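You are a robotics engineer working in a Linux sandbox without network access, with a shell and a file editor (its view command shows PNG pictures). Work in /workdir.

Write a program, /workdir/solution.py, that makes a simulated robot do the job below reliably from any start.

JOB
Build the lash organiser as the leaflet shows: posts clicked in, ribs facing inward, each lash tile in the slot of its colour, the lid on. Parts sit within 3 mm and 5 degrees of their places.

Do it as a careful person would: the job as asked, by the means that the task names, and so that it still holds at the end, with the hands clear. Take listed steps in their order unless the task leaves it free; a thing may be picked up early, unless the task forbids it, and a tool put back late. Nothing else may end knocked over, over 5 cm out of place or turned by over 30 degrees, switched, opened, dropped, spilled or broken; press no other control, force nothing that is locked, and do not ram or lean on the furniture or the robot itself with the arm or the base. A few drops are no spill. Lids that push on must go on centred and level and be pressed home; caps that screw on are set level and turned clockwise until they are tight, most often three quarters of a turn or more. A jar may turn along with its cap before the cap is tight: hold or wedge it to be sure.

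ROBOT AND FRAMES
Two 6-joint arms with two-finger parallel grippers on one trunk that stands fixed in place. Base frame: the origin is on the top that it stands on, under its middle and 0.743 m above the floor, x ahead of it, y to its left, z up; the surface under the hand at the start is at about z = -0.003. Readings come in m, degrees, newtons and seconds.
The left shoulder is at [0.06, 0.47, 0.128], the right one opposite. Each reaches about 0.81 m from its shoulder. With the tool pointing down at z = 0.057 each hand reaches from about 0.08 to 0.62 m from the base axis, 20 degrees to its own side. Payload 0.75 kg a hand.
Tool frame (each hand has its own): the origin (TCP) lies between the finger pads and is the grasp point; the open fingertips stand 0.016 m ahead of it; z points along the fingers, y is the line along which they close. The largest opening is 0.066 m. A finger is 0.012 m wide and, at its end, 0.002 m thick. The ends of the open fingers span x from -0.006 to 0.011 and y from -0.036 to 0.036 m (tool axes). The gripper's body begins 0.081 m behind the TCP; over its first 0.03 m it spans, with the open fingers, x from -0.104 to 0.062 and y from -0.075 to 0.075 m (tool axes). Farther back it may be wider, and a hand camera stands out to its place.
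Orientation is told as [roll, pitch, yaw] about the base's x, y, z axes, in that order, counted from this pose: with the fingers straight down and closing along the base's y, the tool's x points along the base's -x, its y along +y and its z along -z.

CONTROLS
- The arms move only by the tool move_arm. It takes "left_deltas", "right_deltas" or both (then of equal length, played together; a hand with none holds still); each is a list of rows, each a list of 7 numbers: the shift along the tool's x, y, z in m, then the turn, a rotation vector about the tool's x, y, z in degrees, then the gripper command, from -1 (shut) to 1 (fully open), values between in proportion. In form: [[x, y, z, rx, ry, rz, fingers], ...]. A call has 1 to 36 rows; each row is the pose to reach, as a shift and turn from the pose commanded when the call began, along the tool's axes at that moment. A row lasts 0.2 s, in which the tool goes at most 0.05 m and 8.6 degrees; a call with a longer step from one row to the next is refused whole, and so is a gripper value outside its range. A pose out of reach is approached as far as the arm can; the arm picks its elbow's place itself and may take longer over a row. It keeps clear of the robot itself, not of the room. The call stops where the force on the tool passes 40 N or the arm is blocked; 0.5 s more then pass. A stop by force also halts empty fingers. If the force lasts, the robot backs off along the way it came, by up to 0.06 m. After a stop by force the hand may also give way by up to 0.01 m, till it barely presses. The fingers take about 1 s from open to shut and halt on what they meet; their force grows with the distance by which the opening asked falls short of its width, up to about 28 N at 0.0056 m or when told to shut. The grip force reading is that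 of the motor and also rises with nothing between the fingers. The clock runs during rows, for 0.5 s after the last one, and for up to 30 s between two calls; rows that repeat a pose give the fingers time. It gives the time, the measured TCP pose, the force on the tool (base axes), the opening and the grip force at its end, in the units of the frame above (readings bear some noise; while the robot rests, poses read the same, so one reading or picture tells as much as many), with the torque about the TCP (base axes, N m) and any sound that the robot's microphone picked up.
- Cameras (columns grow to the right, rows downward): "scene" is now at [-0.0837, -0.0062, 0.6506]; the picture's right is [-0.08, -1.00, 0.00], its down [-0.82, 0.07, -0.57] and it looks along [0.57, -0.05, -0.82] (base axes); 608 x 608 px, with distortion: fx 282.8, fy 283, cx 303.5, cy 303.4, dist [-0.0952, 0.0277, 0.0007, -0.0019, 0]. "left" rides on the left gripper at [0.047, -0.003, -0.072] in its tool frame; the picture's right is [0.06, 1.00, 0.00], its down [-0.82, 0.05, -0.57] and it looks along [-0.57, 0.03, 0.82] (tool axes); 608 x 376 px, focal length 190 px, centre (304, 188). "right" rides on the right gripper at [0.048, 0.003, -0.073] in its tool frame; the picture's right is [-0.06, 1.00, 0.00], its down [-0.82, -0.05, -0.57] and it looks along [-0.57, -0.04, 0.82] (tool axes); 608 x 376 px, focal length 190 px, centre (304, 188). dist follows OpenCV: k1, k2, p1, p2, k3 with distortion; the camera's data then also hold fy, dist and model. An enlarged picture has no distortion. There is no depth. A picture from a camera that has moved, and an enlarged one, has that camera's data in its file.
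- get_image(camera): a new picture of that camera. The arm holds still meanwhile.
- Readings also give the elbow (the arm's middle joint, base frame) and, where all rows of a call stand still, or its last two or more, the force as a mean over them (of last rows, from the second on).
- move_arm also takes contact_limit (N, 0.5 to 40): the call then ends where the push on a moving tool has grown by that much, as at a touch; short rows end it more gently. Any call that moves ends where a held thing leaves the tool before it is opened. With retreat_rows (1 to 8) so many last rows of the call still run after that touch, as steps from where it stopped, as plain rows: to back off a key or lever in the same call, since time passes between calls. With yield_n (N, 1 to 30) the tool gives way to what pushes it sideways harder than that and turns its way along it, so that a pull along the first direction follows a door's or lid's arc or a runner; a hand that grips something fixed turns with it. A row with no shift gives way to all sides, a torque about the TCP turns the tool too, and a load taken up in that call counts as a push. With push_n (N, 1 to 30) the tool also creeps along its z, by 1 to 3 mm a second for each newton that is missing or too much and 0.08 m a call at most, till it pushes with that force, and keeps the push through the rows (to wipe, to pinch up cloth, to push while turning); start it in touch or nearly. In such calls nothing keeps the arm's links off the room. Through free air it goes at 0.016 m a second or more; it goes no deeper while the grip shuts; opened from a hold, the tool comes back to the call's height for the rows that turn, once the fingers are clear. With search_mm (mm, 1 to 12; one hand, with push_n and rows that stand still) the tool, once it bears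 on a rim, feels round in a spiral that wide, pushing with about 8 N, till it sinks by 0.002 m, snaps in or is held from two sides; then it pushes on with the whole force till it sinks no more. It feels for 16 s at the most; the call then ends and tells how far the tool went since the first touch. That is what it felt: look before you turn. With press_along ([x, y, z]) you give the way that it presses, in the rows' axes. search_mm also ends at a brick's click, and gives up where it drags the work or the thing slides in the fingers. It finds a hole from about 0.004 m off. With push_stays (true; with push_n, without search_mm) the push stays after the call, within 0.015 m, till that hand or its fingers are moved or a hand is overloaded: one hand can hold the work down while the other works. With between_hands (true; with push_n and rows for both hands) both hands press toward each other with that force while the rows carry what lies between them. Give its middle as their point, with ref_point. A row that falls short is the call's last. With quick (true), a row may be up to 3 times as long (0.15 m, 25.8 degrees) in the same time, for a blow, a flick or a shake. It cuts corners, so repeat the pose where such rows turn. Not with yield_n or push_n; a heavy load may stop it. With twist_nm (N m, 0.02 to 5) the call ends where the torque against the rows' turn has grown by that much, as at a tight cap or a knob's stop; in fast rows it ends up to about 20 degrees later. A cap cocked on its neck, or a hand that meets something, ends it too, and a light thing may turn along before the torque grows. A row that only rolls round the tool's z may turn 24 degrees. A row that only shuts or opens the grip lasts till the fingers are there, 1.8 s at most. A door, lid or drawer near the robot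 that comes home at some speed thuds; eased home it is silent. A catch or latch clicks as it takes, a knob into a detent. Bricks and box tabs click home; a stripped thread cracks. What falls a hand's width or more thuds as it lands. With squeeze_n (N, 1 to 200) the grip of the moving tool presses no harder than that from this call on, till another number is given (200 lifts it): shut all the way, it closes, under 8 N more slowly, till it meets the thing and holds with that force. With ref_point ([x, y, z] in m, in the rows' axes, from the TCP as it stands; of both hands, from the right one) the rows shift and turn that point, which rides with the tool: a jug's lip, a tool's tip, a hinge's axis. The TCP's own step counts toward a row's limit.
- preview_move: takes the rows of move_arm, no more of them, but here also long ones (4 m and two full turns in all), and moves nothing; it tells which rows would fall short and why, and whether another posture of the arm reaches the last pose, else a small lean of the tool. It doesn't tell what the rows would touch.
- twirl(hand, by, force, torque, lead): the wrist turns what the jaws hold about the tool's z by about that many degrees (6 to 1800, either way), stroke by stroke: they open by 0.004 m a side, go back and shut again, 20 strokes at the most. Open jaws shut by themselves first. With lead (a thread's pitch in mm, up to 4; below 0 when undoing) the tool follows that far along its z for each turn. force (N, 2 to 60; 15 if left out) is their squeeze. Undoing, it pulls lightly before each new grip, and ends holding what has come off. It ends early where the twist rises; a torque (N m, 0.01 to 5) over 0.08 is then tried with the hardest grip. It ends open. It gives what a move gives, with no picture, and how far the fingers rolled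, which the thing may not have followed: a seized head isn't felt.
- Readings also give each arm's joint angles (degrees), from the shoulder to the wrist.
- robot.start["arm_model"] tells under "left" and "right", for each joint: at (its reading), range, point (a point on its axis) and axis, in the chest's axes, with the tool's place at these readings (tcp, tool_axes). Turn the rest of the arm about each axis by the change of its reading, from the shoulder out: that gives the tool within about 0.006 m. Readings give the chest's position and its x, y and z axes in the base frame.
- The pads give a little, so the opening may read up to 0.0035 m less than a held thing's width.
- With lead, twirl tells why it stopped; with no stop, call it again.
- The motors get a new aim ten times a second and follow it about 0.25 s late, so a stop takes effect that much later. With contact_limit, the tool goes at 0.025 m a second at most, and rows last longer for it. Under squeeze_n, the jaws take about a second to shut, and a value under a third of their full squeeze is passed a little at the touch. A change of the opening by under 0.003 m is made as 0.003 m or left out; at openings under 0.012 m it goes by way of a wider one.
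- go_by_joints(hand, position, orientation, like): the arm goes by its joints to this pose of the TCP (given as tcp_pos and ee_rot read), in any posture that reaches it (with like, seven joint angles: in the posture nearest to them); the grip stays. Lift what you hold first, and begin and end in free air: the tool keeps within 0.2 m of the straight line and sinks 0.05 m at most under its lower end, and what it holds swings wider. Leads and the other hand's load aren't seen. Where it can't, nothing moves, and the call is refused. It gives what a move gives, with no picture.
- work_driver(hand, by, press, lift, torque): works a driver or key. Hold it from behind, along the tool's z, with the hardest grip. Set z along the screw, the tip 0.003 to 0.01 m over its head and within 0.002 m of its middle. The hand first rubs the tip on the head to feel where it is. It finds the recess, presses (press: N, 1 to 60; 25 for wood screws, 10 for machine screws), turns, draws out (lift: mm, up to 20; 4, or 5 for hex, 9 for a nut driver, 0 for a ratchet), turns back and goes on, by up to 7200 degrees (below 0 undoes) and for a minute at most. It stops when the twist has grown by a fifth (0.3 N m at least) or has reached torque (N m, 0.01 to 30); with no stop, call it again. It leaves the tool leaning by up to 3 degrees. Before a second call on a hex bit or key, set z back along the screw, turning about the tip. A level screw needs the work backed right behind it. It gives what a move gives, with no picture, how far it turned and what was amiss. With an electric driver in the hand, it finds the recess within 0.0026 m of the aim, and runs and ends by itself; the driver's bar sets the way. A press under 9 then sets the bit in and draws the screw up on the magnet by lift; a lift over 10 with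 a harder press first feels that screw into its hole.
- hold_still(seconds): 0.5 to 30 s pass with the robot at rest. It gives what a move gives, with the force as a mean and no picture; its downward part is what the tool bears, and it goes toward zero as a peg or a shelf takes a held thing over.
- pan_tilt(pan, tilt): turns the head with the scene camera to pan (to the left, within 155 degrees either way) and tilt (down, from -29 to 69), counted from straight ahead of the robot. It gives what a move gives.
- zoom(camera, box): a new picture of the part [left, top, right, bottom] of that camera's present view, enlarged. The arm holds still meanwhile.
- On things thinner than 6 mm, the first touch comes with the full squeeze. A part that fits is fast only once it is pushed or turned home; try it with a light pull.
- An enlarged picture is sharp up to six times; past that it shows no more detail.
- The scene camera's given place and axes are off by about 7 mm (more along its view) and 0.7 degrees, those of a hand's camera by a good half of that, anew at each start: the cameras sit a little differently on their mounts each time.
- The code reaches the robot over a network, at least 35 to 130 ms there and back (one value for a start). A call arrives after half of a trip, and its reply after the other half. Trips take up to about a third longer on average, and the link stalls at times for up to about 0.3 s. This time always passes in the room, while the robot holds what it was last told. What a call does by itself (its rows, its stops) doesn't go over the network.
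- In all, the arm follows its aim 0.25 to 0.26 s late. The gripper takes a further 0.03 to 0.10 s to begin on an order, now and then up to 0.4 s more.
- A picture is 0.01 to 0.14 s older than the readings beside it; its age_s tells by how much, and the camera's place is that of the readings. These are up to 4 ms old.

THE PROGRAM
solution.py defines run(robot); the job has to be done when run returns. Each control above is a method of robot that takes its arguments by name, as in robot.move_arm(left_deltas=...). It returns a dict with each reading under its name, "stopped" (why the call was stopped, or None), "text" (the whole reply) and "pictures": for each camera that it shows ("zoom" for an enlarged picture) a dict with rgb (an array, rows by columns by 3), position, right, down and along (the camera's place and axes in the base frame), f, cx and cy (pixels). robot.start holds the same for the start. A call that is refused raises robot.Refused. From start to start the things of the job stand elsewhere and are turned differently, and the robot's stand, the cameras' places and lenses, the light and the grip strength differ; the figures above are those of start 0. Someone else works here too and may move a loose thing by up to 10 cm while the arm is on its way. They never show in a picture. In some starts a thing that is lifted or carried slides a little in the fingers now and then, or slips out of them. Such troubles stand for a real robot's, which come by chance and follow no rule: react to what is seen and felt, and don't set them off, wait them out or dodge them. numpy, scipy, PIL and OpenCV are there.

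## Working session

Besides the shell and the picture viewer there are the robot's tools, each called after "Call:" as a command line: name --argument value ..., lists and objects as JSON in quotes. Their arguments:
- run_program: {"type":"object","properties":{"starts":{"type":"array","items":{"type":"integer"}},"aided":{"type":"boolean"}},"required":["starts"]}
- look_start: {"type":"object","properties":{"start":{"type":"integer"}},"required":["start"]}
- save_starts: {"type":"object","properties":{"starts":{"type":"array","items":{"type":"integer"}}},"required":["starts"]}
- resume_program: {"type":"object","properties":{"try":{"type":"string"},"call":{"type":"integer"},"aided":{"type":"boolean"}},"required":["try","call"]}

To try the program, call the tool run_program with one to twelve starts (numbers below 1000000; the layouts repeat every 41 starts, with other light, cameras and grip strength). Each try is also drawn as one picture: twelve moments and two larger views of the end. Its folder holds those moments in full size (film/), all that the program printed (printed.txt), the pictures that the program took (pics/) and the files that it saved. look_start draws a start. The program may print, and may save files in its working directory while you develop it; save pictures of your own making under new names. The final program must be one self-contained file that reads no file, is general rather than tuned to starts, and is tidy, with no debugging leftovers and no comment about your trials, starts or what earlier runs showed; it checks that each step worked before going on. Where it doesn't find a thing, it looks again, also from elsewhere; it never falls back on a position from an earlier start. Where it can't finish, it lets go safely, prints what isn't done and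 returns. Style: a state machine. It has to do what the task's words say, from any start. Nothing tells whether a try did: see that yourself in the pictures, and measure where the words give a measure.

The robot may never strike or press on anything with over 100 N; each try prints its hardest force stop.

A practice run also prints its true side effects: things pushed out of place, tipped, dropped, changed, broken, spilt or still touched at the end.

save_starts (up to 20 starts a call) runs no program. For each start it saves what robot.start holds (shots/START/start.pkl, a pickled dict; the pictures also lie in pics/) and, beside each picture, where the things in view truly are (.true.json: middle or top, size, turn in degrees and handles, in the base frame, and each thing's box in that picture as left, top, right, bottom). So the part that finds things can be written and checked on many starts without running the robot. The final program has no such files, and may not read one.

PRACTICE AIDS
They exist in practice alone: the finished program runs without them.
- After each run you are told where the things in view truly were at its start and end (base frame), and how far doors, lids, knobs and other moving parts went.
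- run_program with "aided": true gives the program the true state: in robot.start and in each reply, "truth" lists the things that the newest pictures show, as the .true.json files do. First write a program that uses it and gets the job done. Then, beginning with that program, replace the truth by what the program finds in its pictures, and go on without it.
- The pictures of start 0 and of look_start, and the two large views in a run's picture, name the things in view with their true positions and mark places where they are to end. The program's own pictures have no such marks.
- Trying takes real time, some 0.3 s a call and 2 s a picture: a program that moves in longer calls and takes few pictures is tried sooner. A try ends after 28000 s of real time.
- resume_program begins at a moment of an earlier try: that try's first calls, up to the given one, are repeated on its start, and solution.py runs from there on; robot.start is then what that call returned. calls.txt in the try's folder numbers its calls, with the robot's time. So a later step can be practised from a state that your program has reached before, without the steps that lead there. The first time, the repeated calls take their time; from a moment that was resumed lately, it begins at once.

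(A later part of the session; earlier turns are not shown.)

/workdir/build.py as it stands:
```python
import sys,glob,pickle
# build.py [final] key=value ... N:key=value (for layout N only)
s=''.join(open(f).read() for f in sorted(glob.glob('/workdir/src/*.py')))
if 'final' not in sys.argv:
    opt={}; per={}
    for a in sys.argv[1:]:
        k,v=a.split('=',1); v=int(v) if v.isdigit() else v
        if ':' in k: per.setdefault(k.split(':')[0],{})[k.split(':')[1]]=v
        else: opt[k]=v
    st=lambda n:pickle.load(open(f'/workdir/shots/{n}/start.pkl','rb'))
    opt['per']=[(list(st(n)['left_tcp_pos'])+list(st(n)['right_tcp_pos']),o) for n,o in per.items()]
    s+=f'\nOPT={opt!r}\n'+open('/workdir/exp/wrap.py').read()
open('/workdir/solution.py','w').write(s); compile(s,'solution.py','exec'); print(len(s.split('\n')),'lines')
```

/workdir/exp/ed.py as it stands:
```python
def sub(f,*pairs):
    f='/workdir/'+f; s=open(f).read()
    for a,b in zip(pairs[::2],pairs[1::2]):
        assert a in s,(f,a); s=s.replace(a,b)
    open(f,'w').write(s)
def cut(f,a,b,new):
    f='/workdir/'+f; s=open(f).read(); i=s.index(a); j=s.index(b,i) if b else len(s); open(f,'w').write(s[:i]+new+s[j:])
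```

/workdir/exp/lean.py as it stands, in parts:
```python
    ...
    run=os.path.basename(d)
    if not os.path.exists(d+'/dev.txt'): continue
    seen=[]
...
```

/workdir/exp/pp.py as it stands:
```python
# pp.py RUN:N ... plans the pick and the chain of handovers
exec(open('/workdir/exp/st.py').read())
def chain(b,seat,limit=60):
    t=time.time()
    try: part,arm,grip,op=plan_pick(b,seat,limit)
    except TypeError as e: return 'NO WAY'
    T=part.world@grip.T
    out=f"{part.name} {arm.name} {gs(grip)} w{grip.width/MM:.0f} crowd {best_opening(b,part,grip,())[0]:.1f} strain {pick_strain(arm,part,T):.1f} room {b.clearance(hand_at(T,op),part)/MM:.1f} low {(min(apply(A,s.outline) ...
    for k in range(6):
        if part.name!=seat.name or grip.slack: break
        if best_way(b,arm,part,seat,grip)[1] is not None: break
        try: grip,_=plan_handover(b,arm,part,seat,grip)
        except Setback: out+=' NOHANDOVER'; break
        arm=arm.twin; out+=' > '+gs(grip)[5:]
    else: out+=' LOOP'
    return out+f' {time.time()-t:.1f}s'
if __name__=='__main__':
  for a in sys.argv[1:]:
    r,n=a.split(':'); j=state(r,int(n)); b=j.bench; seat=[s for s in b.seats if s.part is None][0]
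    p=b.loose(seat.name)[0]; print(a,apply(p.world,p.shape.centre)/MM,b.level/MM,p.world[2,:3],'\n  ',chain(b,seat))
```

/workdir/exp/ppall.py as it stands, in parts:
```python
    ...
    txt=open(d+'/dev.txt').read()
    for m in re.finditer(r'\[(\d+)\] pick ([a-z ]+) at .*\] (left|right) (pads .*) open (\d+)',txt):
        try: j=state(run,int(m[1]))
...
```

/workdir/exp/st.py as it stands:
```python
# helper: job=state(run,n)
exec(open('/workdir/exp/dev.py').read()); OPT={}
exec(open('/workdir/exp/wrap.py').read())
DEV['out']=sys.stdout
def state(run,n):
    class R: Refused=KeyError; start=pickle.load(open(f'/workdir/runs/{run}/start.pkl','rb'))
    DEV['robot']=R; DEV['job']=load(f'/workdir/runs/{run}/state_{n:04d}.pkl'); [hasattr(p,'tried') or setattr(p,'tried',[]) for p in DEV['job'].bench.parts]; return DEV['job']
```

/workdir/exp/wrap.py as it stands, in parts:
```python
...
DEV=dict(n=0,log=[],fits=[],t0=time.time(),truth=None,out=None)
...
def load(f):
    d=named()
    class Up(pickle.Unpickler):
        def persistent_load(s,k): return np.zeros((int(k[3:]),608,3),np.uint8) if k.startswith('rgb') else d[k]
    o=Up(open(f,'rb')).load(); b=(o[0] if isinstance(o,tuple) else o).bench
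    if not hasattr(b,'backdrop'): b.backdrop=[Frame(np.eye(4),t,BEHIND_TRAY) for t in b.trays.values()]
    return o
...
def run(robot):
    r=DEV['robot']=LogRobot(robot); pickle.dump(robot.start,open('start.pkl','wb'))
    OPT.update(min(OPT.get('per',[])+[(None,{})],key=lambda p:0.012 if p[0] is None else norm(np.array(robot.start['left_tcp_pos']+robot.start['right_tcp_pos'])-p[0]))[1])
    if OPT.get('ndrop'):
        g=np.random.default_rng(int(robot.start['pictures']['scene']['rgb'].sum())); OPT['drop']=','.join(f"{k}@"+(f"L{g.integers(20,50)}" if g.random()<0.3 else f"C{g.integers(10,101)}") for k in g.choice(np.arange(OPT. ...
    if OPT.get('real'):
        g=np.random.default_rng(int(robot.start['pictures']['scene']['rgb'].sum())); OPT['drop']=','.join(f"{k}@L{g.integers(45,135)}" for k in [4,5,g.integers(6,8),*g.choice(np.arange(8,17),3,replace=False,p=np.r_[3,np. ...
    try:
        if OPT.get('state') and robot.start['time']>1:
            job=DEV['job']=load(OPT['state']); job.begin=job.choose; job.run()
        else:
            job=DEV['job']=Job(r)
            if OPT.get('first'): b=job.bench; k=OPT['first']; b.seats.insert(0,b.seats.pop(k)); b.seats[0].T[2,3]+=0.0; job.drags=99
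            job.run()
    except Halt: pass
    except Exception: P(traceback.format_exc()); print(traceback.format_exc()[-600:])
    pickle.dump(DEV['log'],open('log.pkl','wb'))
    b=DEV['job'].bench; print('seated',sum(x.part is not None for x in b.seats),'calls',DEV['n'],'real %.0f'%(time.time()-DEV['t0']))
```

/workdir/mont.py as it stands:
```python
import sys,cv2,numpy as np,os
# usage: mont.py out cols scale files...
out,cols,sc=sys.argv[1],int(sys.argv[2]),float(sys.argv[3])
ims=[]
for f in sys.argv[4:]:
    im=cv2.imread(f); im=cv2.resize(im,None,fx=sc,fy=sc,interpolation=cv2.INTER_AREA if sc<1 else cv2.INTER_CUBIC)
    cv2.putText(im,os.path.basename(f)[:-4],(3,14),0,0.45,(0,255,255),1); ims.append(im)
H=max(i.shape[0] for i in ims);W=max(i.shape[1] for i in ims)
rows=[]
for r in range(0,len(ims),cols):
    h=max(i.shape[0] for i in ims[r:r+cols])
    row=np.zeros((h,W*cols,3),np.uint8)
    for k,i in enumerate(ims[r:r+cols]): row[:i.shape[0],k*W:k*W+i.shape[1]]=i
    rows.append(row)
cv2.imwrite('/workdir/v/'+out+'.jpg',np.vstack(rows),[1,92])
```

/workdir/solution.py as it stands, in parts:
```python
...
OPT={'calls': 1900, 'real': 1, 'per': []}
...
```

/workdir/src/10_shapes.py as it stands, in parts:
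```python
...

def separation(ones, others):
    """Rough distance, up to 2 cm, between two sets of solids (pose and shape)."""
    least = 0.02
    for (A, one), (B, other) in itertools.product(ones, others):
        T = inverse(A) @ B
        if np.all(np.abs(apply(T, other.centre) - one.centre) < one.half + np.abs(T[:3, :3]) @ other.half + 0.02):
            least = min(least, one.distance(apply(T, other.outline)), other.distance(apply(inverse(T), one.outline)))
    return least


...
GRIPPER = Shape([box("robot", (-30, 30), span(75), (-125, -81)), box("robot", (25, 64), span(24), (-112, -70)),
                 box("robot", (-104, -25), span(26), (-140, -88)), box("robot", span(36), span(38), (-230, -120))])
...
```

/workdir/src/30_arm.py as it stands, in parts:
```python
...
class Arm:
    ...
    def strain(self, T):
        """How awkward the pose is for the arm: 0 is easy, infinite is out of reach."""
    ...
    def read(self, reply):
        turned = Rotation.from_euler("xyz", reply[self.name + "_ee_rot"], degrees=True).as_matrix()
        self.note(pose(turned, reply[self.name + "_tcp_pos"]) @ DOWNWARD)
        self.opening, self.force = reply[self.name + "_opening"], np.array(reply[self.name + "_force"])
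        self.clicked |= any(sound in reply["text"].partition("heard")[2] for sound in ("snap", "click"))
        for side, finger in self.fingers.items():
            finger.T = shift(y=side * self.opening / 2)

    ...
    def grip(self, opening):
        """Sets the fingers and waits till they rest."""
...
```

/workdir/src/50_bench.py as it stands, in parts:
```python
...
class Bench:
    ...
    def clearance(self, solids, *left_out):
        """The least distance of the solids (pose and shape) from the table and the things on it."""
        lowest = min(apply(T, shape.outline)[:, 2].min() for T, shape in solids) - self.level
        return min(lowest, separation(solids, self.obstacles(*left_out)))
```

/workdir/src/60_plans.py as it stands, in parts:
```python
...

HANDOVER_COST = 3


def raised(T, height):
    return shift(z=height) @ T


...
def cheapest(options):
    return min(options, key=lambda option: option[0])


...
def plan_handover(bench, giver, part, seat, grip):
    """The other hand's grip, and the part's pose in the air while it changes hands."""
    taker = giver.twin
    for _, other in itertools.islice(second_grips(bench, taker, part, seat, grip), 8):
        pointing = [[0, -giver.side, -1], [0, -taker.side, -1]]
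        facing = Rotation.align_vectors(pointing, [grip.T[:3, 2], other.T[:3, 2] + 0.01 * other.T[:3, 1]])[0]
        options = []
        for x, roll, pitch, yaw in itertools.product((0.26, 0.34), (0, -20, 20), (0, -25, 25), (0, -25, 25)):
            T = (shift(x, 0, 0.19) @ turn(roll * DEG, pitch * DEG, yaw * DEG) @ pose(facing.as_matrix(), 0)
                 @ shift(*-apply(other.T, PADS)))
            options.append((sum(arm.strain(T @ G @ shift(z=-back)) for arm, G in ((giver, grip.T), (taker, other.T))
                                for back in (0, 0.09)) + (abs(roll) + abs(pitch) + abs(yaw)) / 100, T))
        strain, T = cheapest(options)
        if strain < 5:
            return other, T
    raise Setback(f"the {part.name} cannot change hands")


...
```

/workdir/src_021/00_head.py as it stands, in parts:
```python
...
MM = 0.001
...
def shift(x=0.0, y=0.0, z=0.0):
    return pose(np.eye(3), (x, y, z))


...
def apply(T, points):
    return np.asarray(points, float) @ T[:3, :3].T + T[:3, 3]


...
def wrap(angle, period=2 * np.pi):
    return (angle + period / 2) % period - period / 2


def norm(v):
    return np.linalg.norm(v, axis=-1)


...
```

View /workdir/v/a.jpg

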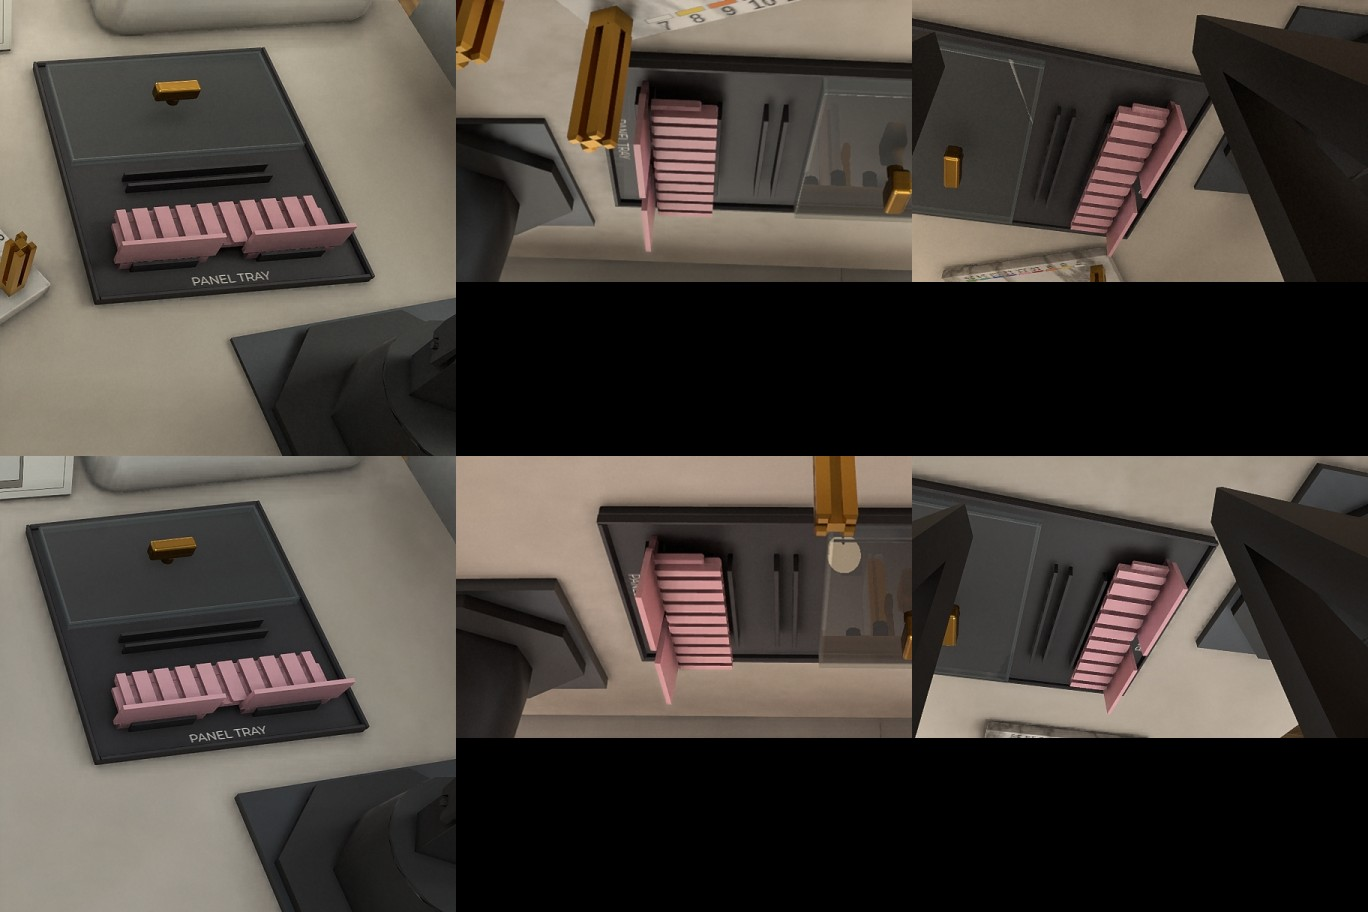

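```bash
cd /workdir && python3 - <<'E'
exec(open('exp/ed.py').read())
sub('exp/wrap.py',"job=DEV['job']=load(OPT['state']); job.begin","job=DEV['job']=min(map(load,OPT['state'].split(',')),key=lambda j:sum(norm(a.reading[:3,3]-robot.start[n+'_tcp_pos']) for n,a in j.bench.arms.items())); OPT['until']=OPT.get('more',99)+sum(x.part is not None for x in job.bench.seats); job.begin")
E
python3 build.py calls=500 more=1 state=/workdir/runs/023_start137/state_0465.pkl,/workdir/runs/023_start139/state_0501.pkl,/workdir/runs/023_start136/state_0451.pkl
```

```text
2100 lines
```

Call:
resume_program --try "023_start137" --call 465 --aided true

```text
start 137: the program ran to its end; ended at 951 s after 74 calls; force stops 0; side effects: none; picture: runs/024_start137/film.png
truly, at the start (base frame, m): organiser foot middle [0.295, 0.008, 0.005], turned 14.0 degrees; ribbed side panel middle [0.308, -0.297, 0.019], turned -88.0 degrees; end panel middle [0.224, -0.358, 0.019], turned -88.0 degrees; ribbed side panel middle [0.264, -0.299, 0.019], turned -88.0 degrees; end panel middle [0.219, -0.243, 0.019], turned -88.0 degrees; white lash tile middle [0.345, 0.304, 0.03], turned 3.0 degrees; yellow lash tile middle [0.349, 0.232, 0.03], turned 3.0 degrees; orange lash tile middle [0.341, 0.376, 0.03], turned 3.0 degrees; red lash tile middle [0.35, 0.208, 0.03], turned 3.0 degrees; pink lash tile middle [0.344, 0.328, 0.03], turned 3.0 degrees; purple lash tile middle [0.34, 0.4, 0.03], turned 3.0 degrees; blue lash tile middle [0.348, 0.256, 0.03], turned 3.0 degrees; teal lash tile middle [0.343, 0.352, 0.03], turned 3.0 degrees; green lash tile middle [0.346, 0.28, 0.03], turned 3.0 degrees; organiser lid middle [0.398, -0.293, 0.016], turned -88.0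 degrees; corner post middle [0.004, 0.21, 0.001], turned -111.0 degrees
truly, at the end (base frame, m): organiser foot middle [0.299, -0.002, 0.005], turned 9.0 degrees; ribbed side panel middle [0.305, -0.045, 0.029], turned 9.0 degrees; end panel middle [0.197, -0.014, 0.029], turned -81.0 degrees; ribbed side panel middle [0.29, 0.05, 0.029], turned -171.0 degrees; end panel middle [0.398, 0.019, 0.029], turned 99.0 degrees; white lash tile middle [0.345, 0.304, 0.03], turned 3.0 degrees; yellow lash tile middle [0.349, 0.232, 0.03], turned 3.0 degrees; orange lash tile middle [0.341, 0.376, 0.03], turned 3.0 degrees; red lash tile middle [0.35, 0.208, 0.03], turned 3.0 degrees; pink lash tile middle [0.344, 0.328, 0.03], turned 3.0 degrees; purple lash tile middle [0.34, 0.4, 0.03], turned 3.0 degrees; blue lash tile middle [0.348, 0.256, 0.03], turned 3.0 degrees; teal lash tile middle [0.343, 0.352, 0.03], turned 3.0 degrees; green lash tile middle [0.346, 0.28, 0.03], turned 3.0 degrees; organiser lid middle [0.397, -0.293, 0.016], turned -87.0 degrees; corner post middle [0.189, 0.036, 0.043], turned -171.0 degrees
seated 8 calls 74 real 1114
```

Call:
resume_program --try "023_start139" --call 501 --aided true

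```text
start 139: the program ran to its end; ended at 1515 s after 271 calls; force stops 0; side effects: none; picture: runs/025_start139/film.png
truly, at the start (base frame, m): organiser foot middle [0.274, 0.0, 0.013], turned -104.0 degrees; ribbed side panel middle [0.31, -0.292, 0.027], turned -90.0 degrees; end panel middle [0.224, -0.35, 0.027], turned -90.0 degrees; ribbed side panel middle [0.266, -0.292, 0.027], turned -90.0 degrees; end panel middle [0.223, -0.234, 0.027], turned -90.0 degrees; white lash tile middle [0.372, 0.289, 0.038], turned 0.0 degrees; yellow lash tile middle [0.372, 0.217, 0.038], turned 0.0 degrees; orange lash tile middle [0.371, 0.361, 0.038], turned 0.0 degrees; red lash tile middle [0.373, 0.193, 0.038], turned 0.0 degrees; pink lash tile middle [0.372, 0.313, 0.038], turned 0.0 degrees; purple lash tile middle [0.371, 0.385, 0.038], turned 0.0 degrees; blue lash tile middle [0.372, 0.241, 0.038], turned 0.0 degrees; teal lash tile middle [0.371, 0.337, 0.038], turned 0.0 degrees; green lash tile middle [0.372, 0.265, 0.038], turned 0.0 degrees; organiser lid middle [0.4, -0.291, 0.024], turned -90.0 degrees; corner post middle [0.07, 0.247, 0.009], turned 118.0 degrees
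truly, at the end (base frame, m): organiser foot middle [0.229, -0.012, 0.013], turned -160.0 degrees; ribbed side panel middle [0.247, -0.061, 0.037], turned 20.0 degrees; end panel middle [0.327, 0.019, 0.037], turned 110.0 degrees; ribbed side panel middle [0.214, 0.029, 0.037], turned -160.0 degrees; end panel middle [0.135, -0.052, 0.037], turned 110.0 degrees; white lash tile middle [0.305, 0.011, 0.048], turned -70.0 degrees; yellow lash tile middle [0.372, 0.217, 0.038], turned 0.0 degrees; orange lash tile middle [0.371, 0.361, 0.038], turned 0.0 degrees; red lash tile middle [0.373, 0.193, 0.038], turned 0.0 degrees; pink lash tile middle [0.141, 0.14, 0.003], turned -90.0 degrees; purple lash tile middle [0.371, 0.385, 0.038], turned 0.0 degrees; blue lash tile middle [0.372, 0.241, 0.038], turned 1.0 degrees; teal lash tile middle [0.107, 0.291, 0.003], turned 180.0 degrees; green lash tile middle [0.036, 0.179, 0.003], turned -90.0 degrees; organiser lid middle [0.4, -0.291, 0.024], turned -90.0 degrees; corner post middle [0.344, -0.028, 0.051], turned -160.0 degrees
pick: the white tile is not where it was
pick: the fingers did not get hold
choose: no white tile is in sight
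seated 9 calls 271 real 1933
```

Call:
resume_program --try "023_start136" --call 451 --aided true

```text
start 136: the program ran to its end; ended at 1384 s after 193 calls; force stops 0; side effects: none; picture: runs/026_start136/film.png
truly, at the start (base frame, m): organiser foot middle [0.319, -0.106, 0.01], turned 24.0 degrees; ribbed side panel middle [0.326, -0.394, 0.024], turned -95.0 degrees; end panel middle [0.235, -0.444, 0.024], turned -95.0 degrees; ribbed side panel middle [0.282, -0.39, 0.024], turned -95.0 degrees; end panel middle [0.246, -0.329, 0.024], turned -95.0 degrees; white lash tile middle [0.443, 0.179, 0.035], turned -5.0 degrees; yellow lash tile middle [0.436, 0.108, 0.035], turned -5.0 degrees; orange lash tile middle [0.449, 0.251, 0.035], turned -5.0 degrees; red lash tile middle [0.434, 0.084, 0.035], turned -5.0 degrees; pink lash tile middle [0.445, 0.203, 0.035], turned -5.0 degrees; purple lash tile middle [0.451, 0.275, 0.035], turned -5.0 degrees; blue lash tile middle [0.438, 0.132, 0.035], turned -5.0 degrees; teal lash tile middle [0.447, 0.227, 0.035], turned -5.0 degrees; green lash tile middle [0.44, 0.155, 0.035], turned -5.0 degrees; organiser lid middle [0.416, -0.402, 0.021], turned -95.0 degrees; corner post middle [0.294, 0.243, 0.012], turned 14.0 degrees
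truly, at the end (base frame, m): organiser foot middle [0.295, -0.084, 0.01], turned 20.0 degrees; ribbed side panel middle [0.278, -0.035, 0.034], turned -160.0 degrees; end panel middle [0.034, 0.14, 0.018], turned 0.0 degrees; ribbed side panel middle [0.31, -0.124, 0.034], turned 20.0 degrees; end panel middle [0.389, -0.045, 0.034], turned 110.0 degrees; white lash tile middle [0.443, 0.179, 0.035], turned -5.0 degrees; yellow lash tile middle [0.436, 0.108, 0.035], turned -5.0 degrees; orange lash tile middle [0.449, 0.251, 0.035], turned -5.0 degrees; red lash tile middle [0.434, 0.084, 0.035], turned -5.0 degrees; pink lash tile middle [0.445, 0.203, 0.035], turned -5.0 degrees; purple lash tile middle [0.451, 0.275, 0.035], turned -5.0 degrees; blue lash tile middle [0.438, 0.132, 0.035], turned -5.0 degrees; teal lash tile middle [0.447, 0.227, 0.035], turned -5.0 degrees; green lash tile middle [0.44, 0.155, 0.035], turned -5.0 degrees; organiser lid middle [0.415, -0.403, 0.021], turned -95.0 degrees; corner post middle [0.407, -0.091, 0.048], turned 109.0 degrees
choose: there is no way to take the end panel
choose: there is no way to take the end panel
choose: there is no way to take the end panel
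choose: there is no way to take the end panel
choose: there is no way to take the end panel
hand_over: no grip on the end panel suits its seat
Not put in: end panel, white tile, yellow tile, orange tile, red tile, pink tile, purple tile, blue tile, teal tile, green tile, lid
seated 7 calls 193 real 1836
```

```bash
cd /workdir; for r in 024_start137 025_start139 026_start136; do echo == $r; ./lg $r 0 600 'fit|poise|dip|survey|search|recover|choose' | cut -c1-150 | grep -v 'no way' | head -60; done
```

```text
== 024_start137
[0] pick end panel at [326.1 -369.6 -2.0] axis [-0.7 -0.0 0.6] right pads [-31. 0. 35.] tilt 0 ASKEW open 22 q [43. -12. 151. -43. 26. -12.]
[11] grip 2.7 [5.3 2.9 8.2]
[12] carry 
[12] set_down 
[31] HUNT end panel True [0.0 -0.2] [70.6 -213.5 12.3] up [0. 0. 1.] {'([0.0, -0.2, 0.0], -89.0, 0)', '([0.3, 0.0, 0.0], 99.0, 0)'}
[31] pick end panel at [70.4 -213.5 -8.6] axis [0. -0. 1.] right pads [0. 0. 27.] tilt -10 open 16 q [87. -10. 144. 1. 36. -4.]
[42] grip 2.7 [0.0 1.0 -0.2]
[43] carry 
[47] seen [0.7 -2.4 90.7 -0.4 -0.0 -0.4] inhand [0.8 -0.1 -0.6 0.1 -0.3 0.0] open 2.7
[47] enter 
[60] seen [0.1 0.0 51.6 0.4 -2.7 0.0] inhand [0.9 -0.1 -0.7 0.0 -0.0 0.1] open 2.7
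[60] push_down 
[66] press False calls 4 [-0.6 0.4 0.7 -0. 0.1 0.0] F [[2.2, 4.6, 7.0], [-1.1, -3.8, 0.8], [-1.7, -2.0, 5.4], [-0.8, -2.9, 6.9], [-0.8, -3.9, -1.7]]
[69] seen [-0.6 -0.1 0.5 -0.1 0.3 0.0] inhand [0.8 -0.1 -0.4 0.2 0.2 0.1] open 2.7
[69] release 
[71] inspect 
[74] settled end panel [-0.1 -0.0 0.1 -0.0 0.2 0.2 ]
== 025_start139
[0] pick white tile at [377.2 317.5 1.4] axis [0.6 -0.3 0.6] left pads [-6.6 0. 57. ] tilt 0 ASKEW open 23 q [-26. 32. 82. -2. 91. -84.]
[4] SETBACK Setback('the white tile is not where it was')
[20] HUNT white tile True [0.3 0.3] [372.6 296.1 44.0] up [0. 0.7 0.6] {'([0.3, 0.2, 0.0], 0.0, 46)'}
[20] pick green tile at [373.3 269.7 4.7] axis [0. -0.0 1. ] left pads [0. 0. 50.] tilt -10 open 10 q [-36. 6. 115. 9. 52. -42.]
[30] grip 3.9 [0.4 -0.0 1.0]
[31] carry 
[31] set_down 
[50] HUNT green tile True [0.0 0.1] [38.4 182.3 1.4] up [-0. 1. -0.0] {'([0.0, 0.1, 0.0], -90.0, 90)'}
[50] pick pink tile at [373.0 319.2 4.4 ] axis [0. 0.0 1. ] left pads [0. 0. 61.] tilt 0 open 10 q [-22. 4. 115. -5. 59. -20.]
[59] grip 3.9 [-0.3 -0.1 0.7]
[60] carry 
[60] set_down 
[79] HUNT pink tile True [0.1 0.1] [143.3 144. 1.1] up [-0. -1. 0.0] {'([0.1, 0.1, 0.0], -90.0, 90)'}
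[79] pick white tile at [372.8 273.2 21.7] axis [-0.0 0.7 0.6] left pads [-33. 0. 57.] tilt 0 ASKEW open 27 q [-24. 10. 108. -2. 62. 157.]
[88] grip 0.0 [-0.2 0.1 1.0]
[88] SETBACK Setback('the fingers did not get hold')
[104] HUNT white tile False [0.3 0.2] [375.5 293.7 44.0] up [0.1 0.7 0.6] {'([0.3, 0.2, 0.0], 1.0, 90)'}
[112] HUNT white tile False [0.3 0.3 ] [375.5 293.7 44.0] up [0.1 0.7 0.6] {'([0.3, 0.2, 0.0], 1.0, 90)'}
[120] HUNT white tile False [0.3 0.0] [375.5 293.7 44.0] up [0.1 0.7 0.6] {'([0.3, 0.2, 0.0], 1.0, 90)'}
[128] HUNT white tile False [0.1 0.3 ] [375.5 293.7 44.0] up [0.1 0.7 0.6] {'([0.3, 0.2, 0.0], 1.0, 90)'}
[136] HUNT white tile False [0.1 0.0] [375.5 293.7 44.0] up [0.1 0.7 0.6] {'([0.3, 0.2, 0.0], 1.0, 90)'}
[144] HUNT white tile False [0.3 -0.2 ] [375.5 293.7 44.0] up [0.1 0.7 0.6] {'([0.3, 0.2, 0.0], 1.0, 90)'}
[152] HUNT white tile False [0.1 -0.2 ] [375.5 293.7 44.0] up [0.1 0.7 0.6] {'([0.3, 0.2, 0.0], 1.0, 90)'}
[160] HUNT white tile False [0.3 -0.4] [375.5 293.7 44.0] up [0.1 0.7 0.6] {'([0.3, 0.2, 0.0], 1.0, 90)'}
[168] HUNT white tile False [0.1 -0.4] [375.5 293.7 44.0] up [0.1 0.7 0.6] {'([0.3, 0.2, 0.0], 1.0, 90)'}
[168] SETBACK Setback('no white tile is in sight')
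[182] HUNT white tile True [0.3 0.2] [372.1 299.7 22.6] up [0. -1. -0.0] {'([0.3, 0.2, 0.0], 1.0, 90)'}
[182] pick teal tile at [372.3 342.1 4.6] axis [0. 0. 1.] left pads [0. 0. 50.] tilt -20 open 10 q [-28. -5. 131. 15. 37. -39.]
[191] grip 3.9 [0.3 -0.2 -0.0]
[192] carry 
[192] set_down 
[210] HUNT teal tile True [0.1 0.2] [109.3 295.0 1.4] up [-0. -1. -0.0] {'([0.1, 0.2, 0.0], 180.0, 90)'}
[210] pick white tile at [372.9 267.7 23.4] axis [-0.0 1. -0.0] left pads [-33. -3. 32.] tilt -18 open 66 q [-54. -1. 149. 89. 35. 46.]
[221] grip 62.9 [0.9 -2.6 4.4]
[222] carry 
[222] hand_over 
[229] seen [-7.3 20.6 138.1 -20.9 34. -57.6] inhand [-1.9 -0.2 2.0 1.4 -0.6 0.3] open 62.9
[234] seen [-7.1 20.8 138.0 -20.7 33.9 -57.7] inhand [-2.0 -0.3 2.1 1.5 -0.5 0.5] open 62.9
[238] grip 3.9 [-7.1 20.8 138.0 -20.7 33.9 -57.7]
[241] carry after handover pads [0. 0. 50.] tilt -20
[245] seen [0.1 -0.0 64.9 -0.1 -0.6 0.2 ] inhand [0.2 0. -1.4 0.1 0.6 -0.0] open 3.9
[245] enter 
[258] seen [1.1 -0.0 35.8 -0.9 2.9 -0.0] inhand [0.1 -0. -1.1 0.0 0.7 -0.0] open 3.9
[258] push_down 
[263] press False calls 3 [-0.3 -1.2 0.5 -0.2 -0.0 0.4] F [[-0.6, -0.6, 5.0], [-5.8, -6.5, 1.1], [3.0, 2.8, 8.5], [-4.4, -8.3, -1.7]]
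[266] seen [-0.0 -0.6 0.3 0.1 -0.0 0.2] inhand [0.3 -0.1 -0.6 0.5 0.6 0.0] open 3.9
[266] release 
[268] inspect 
[271] settled white tile [0.1 -0.5 0.0 0.4 -0.0 0.1]
== 026_start136
[14] HUNT end panel True [0.1 -0.4] [185. -461.1 3.0] up [-0. 0.9 0.3 ] {'([0.1, -0.4, 0.0], -95.0, 72)', '([0.3, -0.0, 0.0], 107.0, 0)'}
[28] HUNT end panel True [0.1 -0.4] [184.8 -461.2 3.0] up [0. 0.9 0.3] {'([0.1, -0.4, 0.0], -95.0, 72)', '([0.3, -0.0, 0.0], 107.0, 0)'}
[42] HUNT end panel True [0.1 -0.4] [185.2 -461.3 2.8] up [0. 0.9 0.3 ] {'([0.1, -0.4, 0.0], -95.0, 72)', '([0.3, -0.0, 0.0], 107.0, 0)'}
[56] HUNT end panel True [0.1 -0.4] [185.1 -461.3 2.8] up [0. 0.9 0.3 ] {'([0.1, -0.4, 0.0], -95.0, 72)', '([0.3, -0.0, 0.0], 107.0, 0)'}
[70] HUNT end panel True [0.1 -0.4] [184.9 -461.2 3.0] up [0. 0.9 0.3] {'([0.1, -0.4, 0.0], -95.0, 72)', '([0.3, -0.0, 0.0], 107.0, 0)'}
[70] pick end panel at [165.0 -459.4 -3.3] axis [0.9 -0.0 0.3] right pads [-31. 0. 35.] tilt 0 ASKEW open 15 q [-7. 14. 133. -1. 80. -91.]
[82] grip 4.6 [5.5 -0.6 3.8]
[83] carry 
[83] set_down 
[102] HUNT end panel True [0.0 -0.1] [42.2 -120.3 -2.6] up [0. 1. 0.0] {'([0.0, -0.1, -0.0], 0.0, 90)', '([0.3, -0.0, 0.0], 107.0, 0)'}
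[102] pick end panel at [42.1 -141.3 -2.8] axis [0. 1. 0.0] right pads [31. 3. 21.] tilt 0 open 54 q [98. 13. 118. 0. 49. -82.]
[112] grip 40.9 [0.5 0.8 0.0]
[113] carry 
[113] hand_over 
[119] seen [-91.1 127.2 186.0 112.9 84.7 34.3] inhand [-0.7 -0.1 -0.4 -0.8 -0.1 0.4 ] open 40.9
[124] seen [-91.0 127.2 186. 113.2 84.6 34.2] inhand [-0.8 -0.2 -0.4 -0.9 -0.2 0.4] open 40.9
[128] grip 3.2 [-91.0 127.2 186. 113.2 84.6 34.2]
[131] carry after handover pads [-31. 0. 11.] tilt 180
[131] hand_over 
[138] seen [-84.3 167.1 207.7 -8.4 123.9 9.5 ] inhand [0.3 0.1 -0.0 -0.6 -0.3 -0.0] open 3.2
[143] seen [-84.2 166.9 207.8 -8.6 124.0 9.5] inhand [0.2 0.2 0.1 -0.6 -0.2 -0.1] open 3.2
[146] grip 0.0 [-84.2 166.9 207.8 -8.6 124.0 9.5]
[150] hand_over 
[156] seen [-83.1 172.2 207.8 -7.5 124.0 9.1] inhand [0.4 0.1 -0.0 -0.7 -0.2 -0.0] open 3.2
[161] seen [-78.6 173.1 207.8 -6.6 124.2 8.6] inhand [0.2 0.2 -0.0 -0.7 -0.1 -0.0] open 3.2
[164] grip 0.0 [-78.6 173.1 207.8 -6.6 124.2 8.6]
[168] hand_over 
[174] seen [-76.3 173.0 207.4 -5.7 124.4 8.4] inhand [0.3 0.1 0.1 -0.8 -0.0 -0.0] open 3.2
[179] seen [-76.2 173.0 207.4 -5.7 124.4 8.3] inhand [0.2 0.2 0.3 -0.8 0.0 -0.0] open 3.2
[182] grip 0.0 [-76.2 173.0 207.4 -5.7 124.4 8.3]
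[186] hand_over 
[186] SETBACK Setback('no grip on the end panel suits its seat')
[186] set_down 
[191] finish 
```

```bash
cd /workdir && python3 mont.py a 1 0.9 runs/026_start136/fit_0143* runs/026_start136/fit_0161*; cd v; python3 - <<'E'
exec(open('/workdir/exp/st.py').read())
log=pickle.load(open('/workdir/runs/026_start136/log.pkl','rb'))
for i in range(133,150):
    n,k,r=log[i]
    if 'time' in r: print(i+1,list(k)[0][:5],len(list(k.values())[0]),r['right_tcp_pos'],r['right_joint angles'],r['right_force'],r['right_opening'],'L',r['left_tcp_pos'],r['left_force'],'reach' in r['text'])
E
```

```text
134 right 36 [0.3876, -0.1185, 0.4134] [22.5, 13.5, 0.0, 73.3, 87.2, 87.3, 73.2] [-10.0, -5.5, -5.5] 0.0448 L [0.3421, 0.0013, 0.2575] [-0.3, -1.6, 5.5] False
135 right 14 [0.3831, -0.0885, 0.1844] [26.3, 32.0, 0.0, 94.8, 94.7, 90.3, 47.2] [2.8, 1.5, 4.0] 0.0448 L [0.3421, 0.0013, 0.2574] [-0.5, -1.1, 5.3] False
139 right 5 [0.3828, -0.0887, 0.1842] [26.3, 32.1, 0.0, 94.8, 94.7, 90.4, 47.1] [0.5, 0.0, -0.6] 0.0339 L [0.3421, 0.0013, 0.2574] [-0.1, -2.7, 4.7] False
140 right 11 [0.3618, -0.0417, 0.1877] [32.7, 32.4, 0.0, 93.2, 98.2, 85.1, 47.9] [-9.1, -7.2, 2.0] 0.0339 L [0.3421, 0.0013, 0.2574] [-0.8, -2.9, 4.0] False
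144 right 5 [0.3621, -0.0416, 0.1879] [32.7, 32.4, 0.0, 93.1, 98.2, 85.1, 47.9] [0.8, 0.8, -0.7] 0.0157 L [0.3421, 0.0013, 0.2574] [-0.7, -2.5, 4.9] False
145 right 8 [0.3692, -0.0275, 0.1908] [33.9, 33.0, 0.0, 91.3, 99.9, 81.9, 49.5] [-11.0, -21.0, 5.3] 0.0157 L [0.3443, 0.0024, 0.2574] [0.0, -0.1, 5.3] False
146 right 5 [0.3695, -0.0277, 0.1908] [33.9, 33.0, 0.0, 91.3, 99.9, 81.9, 49.6] [-0.5, -0.1, -0.4] 0.0 L [0.3471, 0.0041, 0.2574] [1.6, -0.6, 3.8] False
147 right 5 [0.3696, -0.0278, 0.1908] [33.9, 33.0, 0.0, 91.3, 99.9, 81.9, 49.6] [-0.4, -1.2, -1.5] 0.014 L [0.3468, 0.0039, 0.2574] [1.3, -1.7, 2.9] False
148 right 11 [0.4043, -0.11, 0.1847] [22.7, 32.3, 0.0, 93.7, 93.2, 91.2, 48.4] [0.9, 1.3, 2.6] 0.014 L [0.3467, 0.0039, 0.2574] [1.6, -0.3, 5.1] False
149 right 36 [0.3602, -0.3163, 0.2459] [11.9, -8.1, 0.0, 99.7, 26.4, 86.0, -54.4] [8.4, 3.5, 4.3] 0.0661 L [0.3467, 0.0039, 0.2574] [1.5, -1.3, 3.6] False
150 right 10 [0.3399, -0.3941, 0.1815] [9.0, -13.5, 0.0, 114.1, 9.1, 78.0, -93.1] [1.5, 0.5, 5.0] 0.0661 L [0.3467, 0.0039, 0.2574] [1.0, -0.2, 4.5] False
```

View /workdir/v/a.jpg

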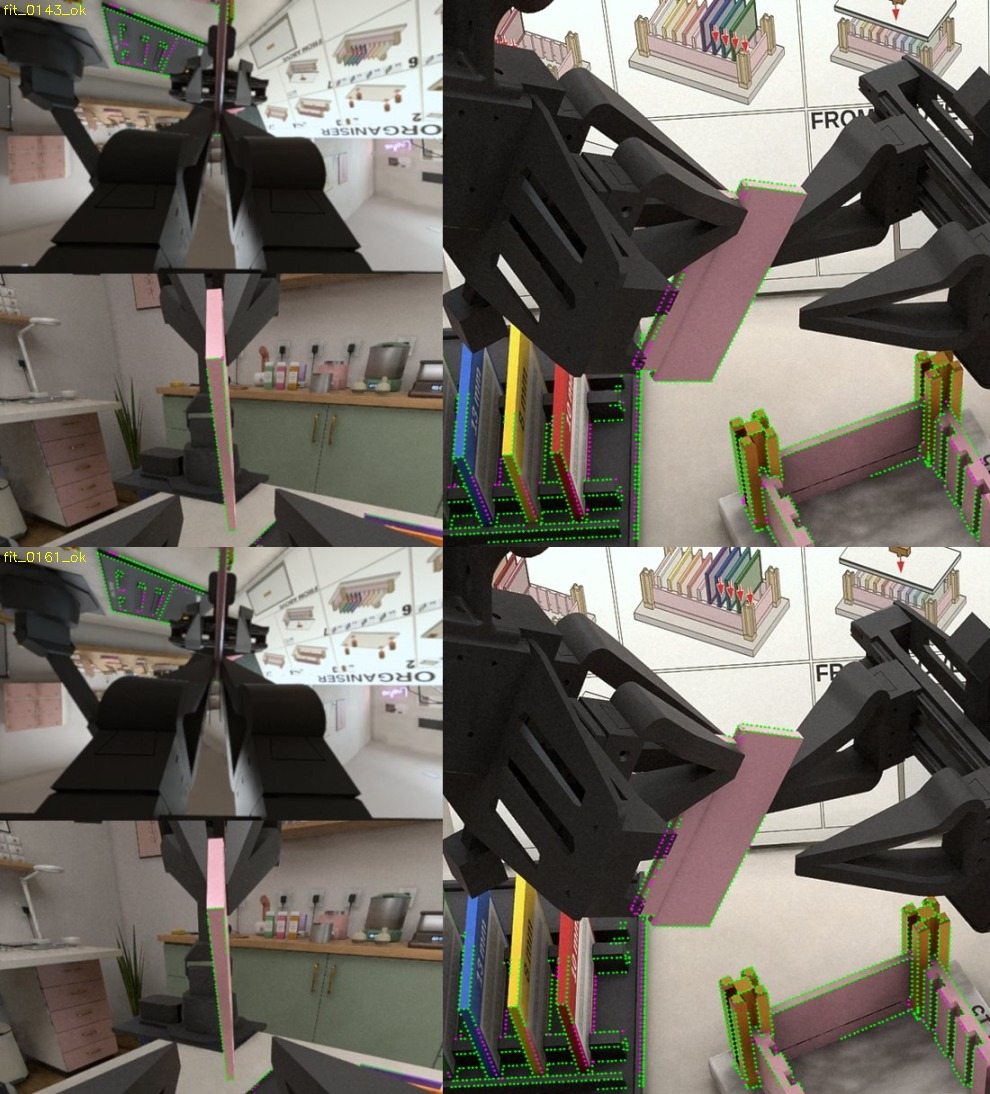

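```bash
cd /workdir/v; python3 - <<'E'
import pickle,glob,numpy as np
st=pickle.load(open('/workdir/shots/0/start.pkl','rb'))
for h in ('left','right'):
    m=st['arm_model'][h]; print(h,[j['range'] for j in (m['joints'] if 'joints' in m else m)])
Q={'left':[],'right':[]}
for f in glob.glob('/workdir/runs/0[12]*/log.pkl'):
    for n,k,r in pickle.load(open(f,'rb')):
        if 'time' in r:
            for h in Q: Q[h].append(r[h+'_joint angles'])
for h in Q:
    q=np.array(Q[h]); print(h,q.min(0),q.max(0)); print(np.sort(np.abs(q[:,4]))[::-1][:400:20])
log=pickle.load(open('/workdir/runs/026_start136/log.pkl','rb')); print(log[144][2]['text'][:700]); print(np.round(log[144][1]['right_deltas'],4))
E
```

```text
Traceback (most recent call last):
  File "<stdin>", line 4, in <module>
TypeError: string indices must be integers, not 'str'
```

```bash
cd /workdir/v; python3 - <<'E'
import pickle,glob,numpy as np
st=pickle.load(open('/workdir/shots/0/start.pkl','rb'))
for h in ('left','right'):
    m=st['arm_model'][h]; print(h,m['range'])
Q={'left':[],'right':[]}
for f in glob.glob('/workdir/runs/0[12]*/log.pkl'):
    for n,k,r in pickle.load(open(f,'rb')):
        if 'time' in r:
            for h in Q: Q[h].append(r[h+'_joint angles'])
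for h in Q:
    q=np.array(Q[h]); print(h,q.min(0),q.max(0)); print(np.sort(np.abs(q[:,4]))[::-1][:400:20])
log=pickle.load(open('/workdir/runs/026_start136/log.pkl','rb')); print(log[144][2]['text'][:300]); print(np.round(log[144][1]['right_deltas'],4)[[0,3,-1]])
E
```

```text
left [[-175.0, 175.0], [-104.0, 70.0], [0.0, 0.0], [2.0, 178.0], [-175.0, 175.0], [-105.0, 126.0], [-175.0, 175.0]]
right [[-175.0, 175.0], [-104.0, 70.0], [0.0, 0.0], [2.0, 178.0], [-175.0, 175.0], [-105.0, 126.0], [-175.0, 175.0]]
left [ -41.   -31.1    0.    41.1 -110.8   17.7 -166.8] [120.1  58.6   0.  154.4 105.2 125.6 167.9]
[110.8 102.9  99.9  99.4  98.2  95.7  94.3  92.6  85.9  85.4  82.8  79.2
  78.6  77.   76.4  74.   72.3  71.4  70.5  70.2]
right [ -83.5  -29.8    0.    13.8  -78.9   24.  -170. ] [107.8  59.6   0.  152.3 104.2 121.7 162. ]
[104.2 103.2 101.7 100.   99.2  97.9  97.   96.   95.3  95.2  93.4  91.3
  89.6  88.9  88.4  87.3  86.4  82.3  78.6  76.1]
time: 1253.5
left_tcp_pos: [0.3443, 0.0024, 0.2574]
left_ee_rot: [-1.7, -57.5, -60.5]
left_force: [0.0, -0.1, 5.3]
left_torque: [0.2, 0.15, 0.04]
left_opening: 0.0032
left_grip_force: 30.1
left_joint angles: [57.0, 4.9, 0.0, 96.1, 12.6, 22.2, -13.7]
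left_elbow: [0.1061, 0.3991, 0.4223]
right_tcp_pos
[[ 2.200e-03  9.000e-04  4.500e-03  1.099e-01  1.887e-01 -3.737e-01
  -5.152e-01]
 [-3.500e-03  2.000e-04  2.130e-02  2.846e-01  2.152e-01  6.439e-01
  -5.152e-01]
 [-3.400e-03 -6.000e-04  3.800e-02  4.910e-01  3.520e-01  7.055e-01
  -5.152e-01]]
```

```bash
cd /workdir && python3 - <<'E'
exec(open('exp/ed.py').read())
sub('src/10_shapes.py','''def separation(''','''def lowest(solids):
    return min(apply(T, shape.outline)[:, 2].min() for T, shape in solids)


def separation(''')
sub('src/50_bench.py','''        lowest = min(apply(T, shape.outline)[:, 2].min() for T, shape in solids) - self.level
        return min(lowest, separation''','''        return min(lowest(solids) - self.level, separation''')
cut('src/60_plans.py','            options.append((sum(arm.strain(T @ G','        strain, T = cheapest(options)','''            tools = [(arm, G @ shift(z=-back)) for arm, G in ((giver, grip.T), (taker, other.T)) for back in (0, 0.09)]
            T = raised(T, max(bench.level + HEADROOM - lowest([(T @ G, GRIPPER) for _, G in tools]), 0))
            options.append((sum(arm.strain(T @ G) for arm, G in tools) + (abs(roll) + abs(pitch) + abs(yaw)) / 100, T))
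''')
sub('src/60_plans.py','HANDOVER_COST = 3\n','HANDOVER_COST = 3\nHEADROOM = 115 * MM  # over the table; nothing on it is that tall\n')
E
cd v; cat > ../exp/hoall.py <<'E'
# all first hand-overs of past runs: still plannable?
exec(open('/workdir/exp/pp.py').read().replace("__name__=='__main__'","False"))
import re
for d in sorted(glob.glob('/workdir/runs/02[0136]_*'))[int(sys.argv[1])::2]:
    run=os.path.basename(d); txt=open(d+'/dev.txt').read(); ch=[int(x) for x in re.findall(r'\[(\d+)\] pick',txt)]
    for k in sorted({max(c for c in ch if c<=int(n)) for n in re.findall(r'\[(\d+)\] hand_over',txt)}):
        j=state(run,k); b=j.bench; print(run,k,chain(b,[s for s in b.seats if s.part is None][0]),flush=True)
E
(OMP_NUM_THREADS=1 python3 ../exp/hoall.py 0 > h0.txt 2>&1 &  OMP_NUM_THREADS=1 python3 ../exp/hoall.py 1 > h1.txt 2>&1; wait); cat h0.txt h1.txt | wc -l; cat h0.txt h1.txt | grep -E 'NO|LOOP|Error|>.*>' | sed -E 's/ +/ /g' | cut -c1-200
```

```text
79
021_start123 308 side panel right pads [50. 3. 21.] tilt 63 w42 crowd 0.0 strain 0.3 room 3.4 low 19.2 > [-50. 1.75 11. ] tilt 180 > [10. 2.25 24. ] tilt -30 7.3s
021_start129 318 side panel right pads [50. -3. 21.] tilt 0 w42 crowd 0.0 strain 0.3 room 7.7 low 23.6 > [-50. 1.75 11. ] tilt 180 > [10. 2.25 24. ] tilt -30 6.1s
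021_start131 334 side panel right pads [-50. 3. 21.] tilt 63 w42 crowd 0.0 strain 0.0 room 3.1 low 19.3 > [50. 1.75 11. ] tilt 180 > [10. 2.25 24. ] tilt -30 6.3s
023_start125 388 side panel right pads [50. -3. 21.] tilt 0 w42 crowd 0.0 strain 0.2 room 6.0 low 23.5 > [-50. 1.75 11. ] tilt 180 > [10. 2.25 24. ] tilt -30 6.1s
023_start127 319 side panel right pads [-50. -3. 21.] tilt 0 w42 crowd 0.0 strain 0.0 room 6.9 low 23.1 > [50. 1.75 11. ] tilt 180 > [10. 2.25 24. ] tilt -30 6.1s
021_start124 329 side panel right pads [-50. -3. 21.] tilt 0 w42 crowd 0.0 strain 0.0 room 6.6 low 22.8 > [50. 1.75 11. ] tilt 180 > [10. 2.25 24. ] tilt -30 5.9s
021_start130 351 side panel right pads [-50. -3. 21.] tilt 0 w42 crowd 0.0 strain 0.0 room 7.5 low 23.2 > [50. 1.75 11. ] tilt 180 > [10. 2.25 24. ] tilt -30 6.0s
021_start132 295 side panel right pads [-50. -3. 21.] tilt 0 w42 crowd 0.0 strain 0.0 room 6.7 low 22.5 > [50. 1.75 11. ] tilt 180 > [10. 2.25 24. ] tilt -30 6.1s
021_start95 261 side panel right pads [-50. -3. 21.] tilt 0 w42 crowd 0.0 strain 0.0 room 5.6 low 22.9 > [50. 1.75 11. ] tilt 180 > [10. 2.25 24. ] tilt -30 6.0s
023_start126 312 side panel right pads [-50. -3. 21.] tilt 0 w42 crowd 0.0 strain 0.0 room 6.1 low 22.6 > [50. 1.75 11. ] tilt 180 > [10. 2.25 24. ] tilt -30 6.1s
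023_start135 360 side panel right pads [-50. -3. 21.] tilt 0 w42 crowd 0.0 strain 0.0 room 6.9 low 23.1 > [50. 1.75 11. ] tilt 180 > [10. 2.25 24. ] tilt -30 6.6s
023_start137 312 side panel right pads [50. -3. 21.] tilt 0 w42 crowd 0.0 strain 0.3 room 5.9 low 23.0 > [-50. 1.75 11. ] tilt 180 > [10. 2.25 24. ] tilt -30 6.5s
023_start141 340 side panel right pads [50. -3. 21.] tilt 0 w42 crowd 0.0 strain 0.3 room 6.7 low 22.6 > [-50. 1.75 11. ] tilt 180 > [10. 2.25 24. ] tilt -30 6.1s
```

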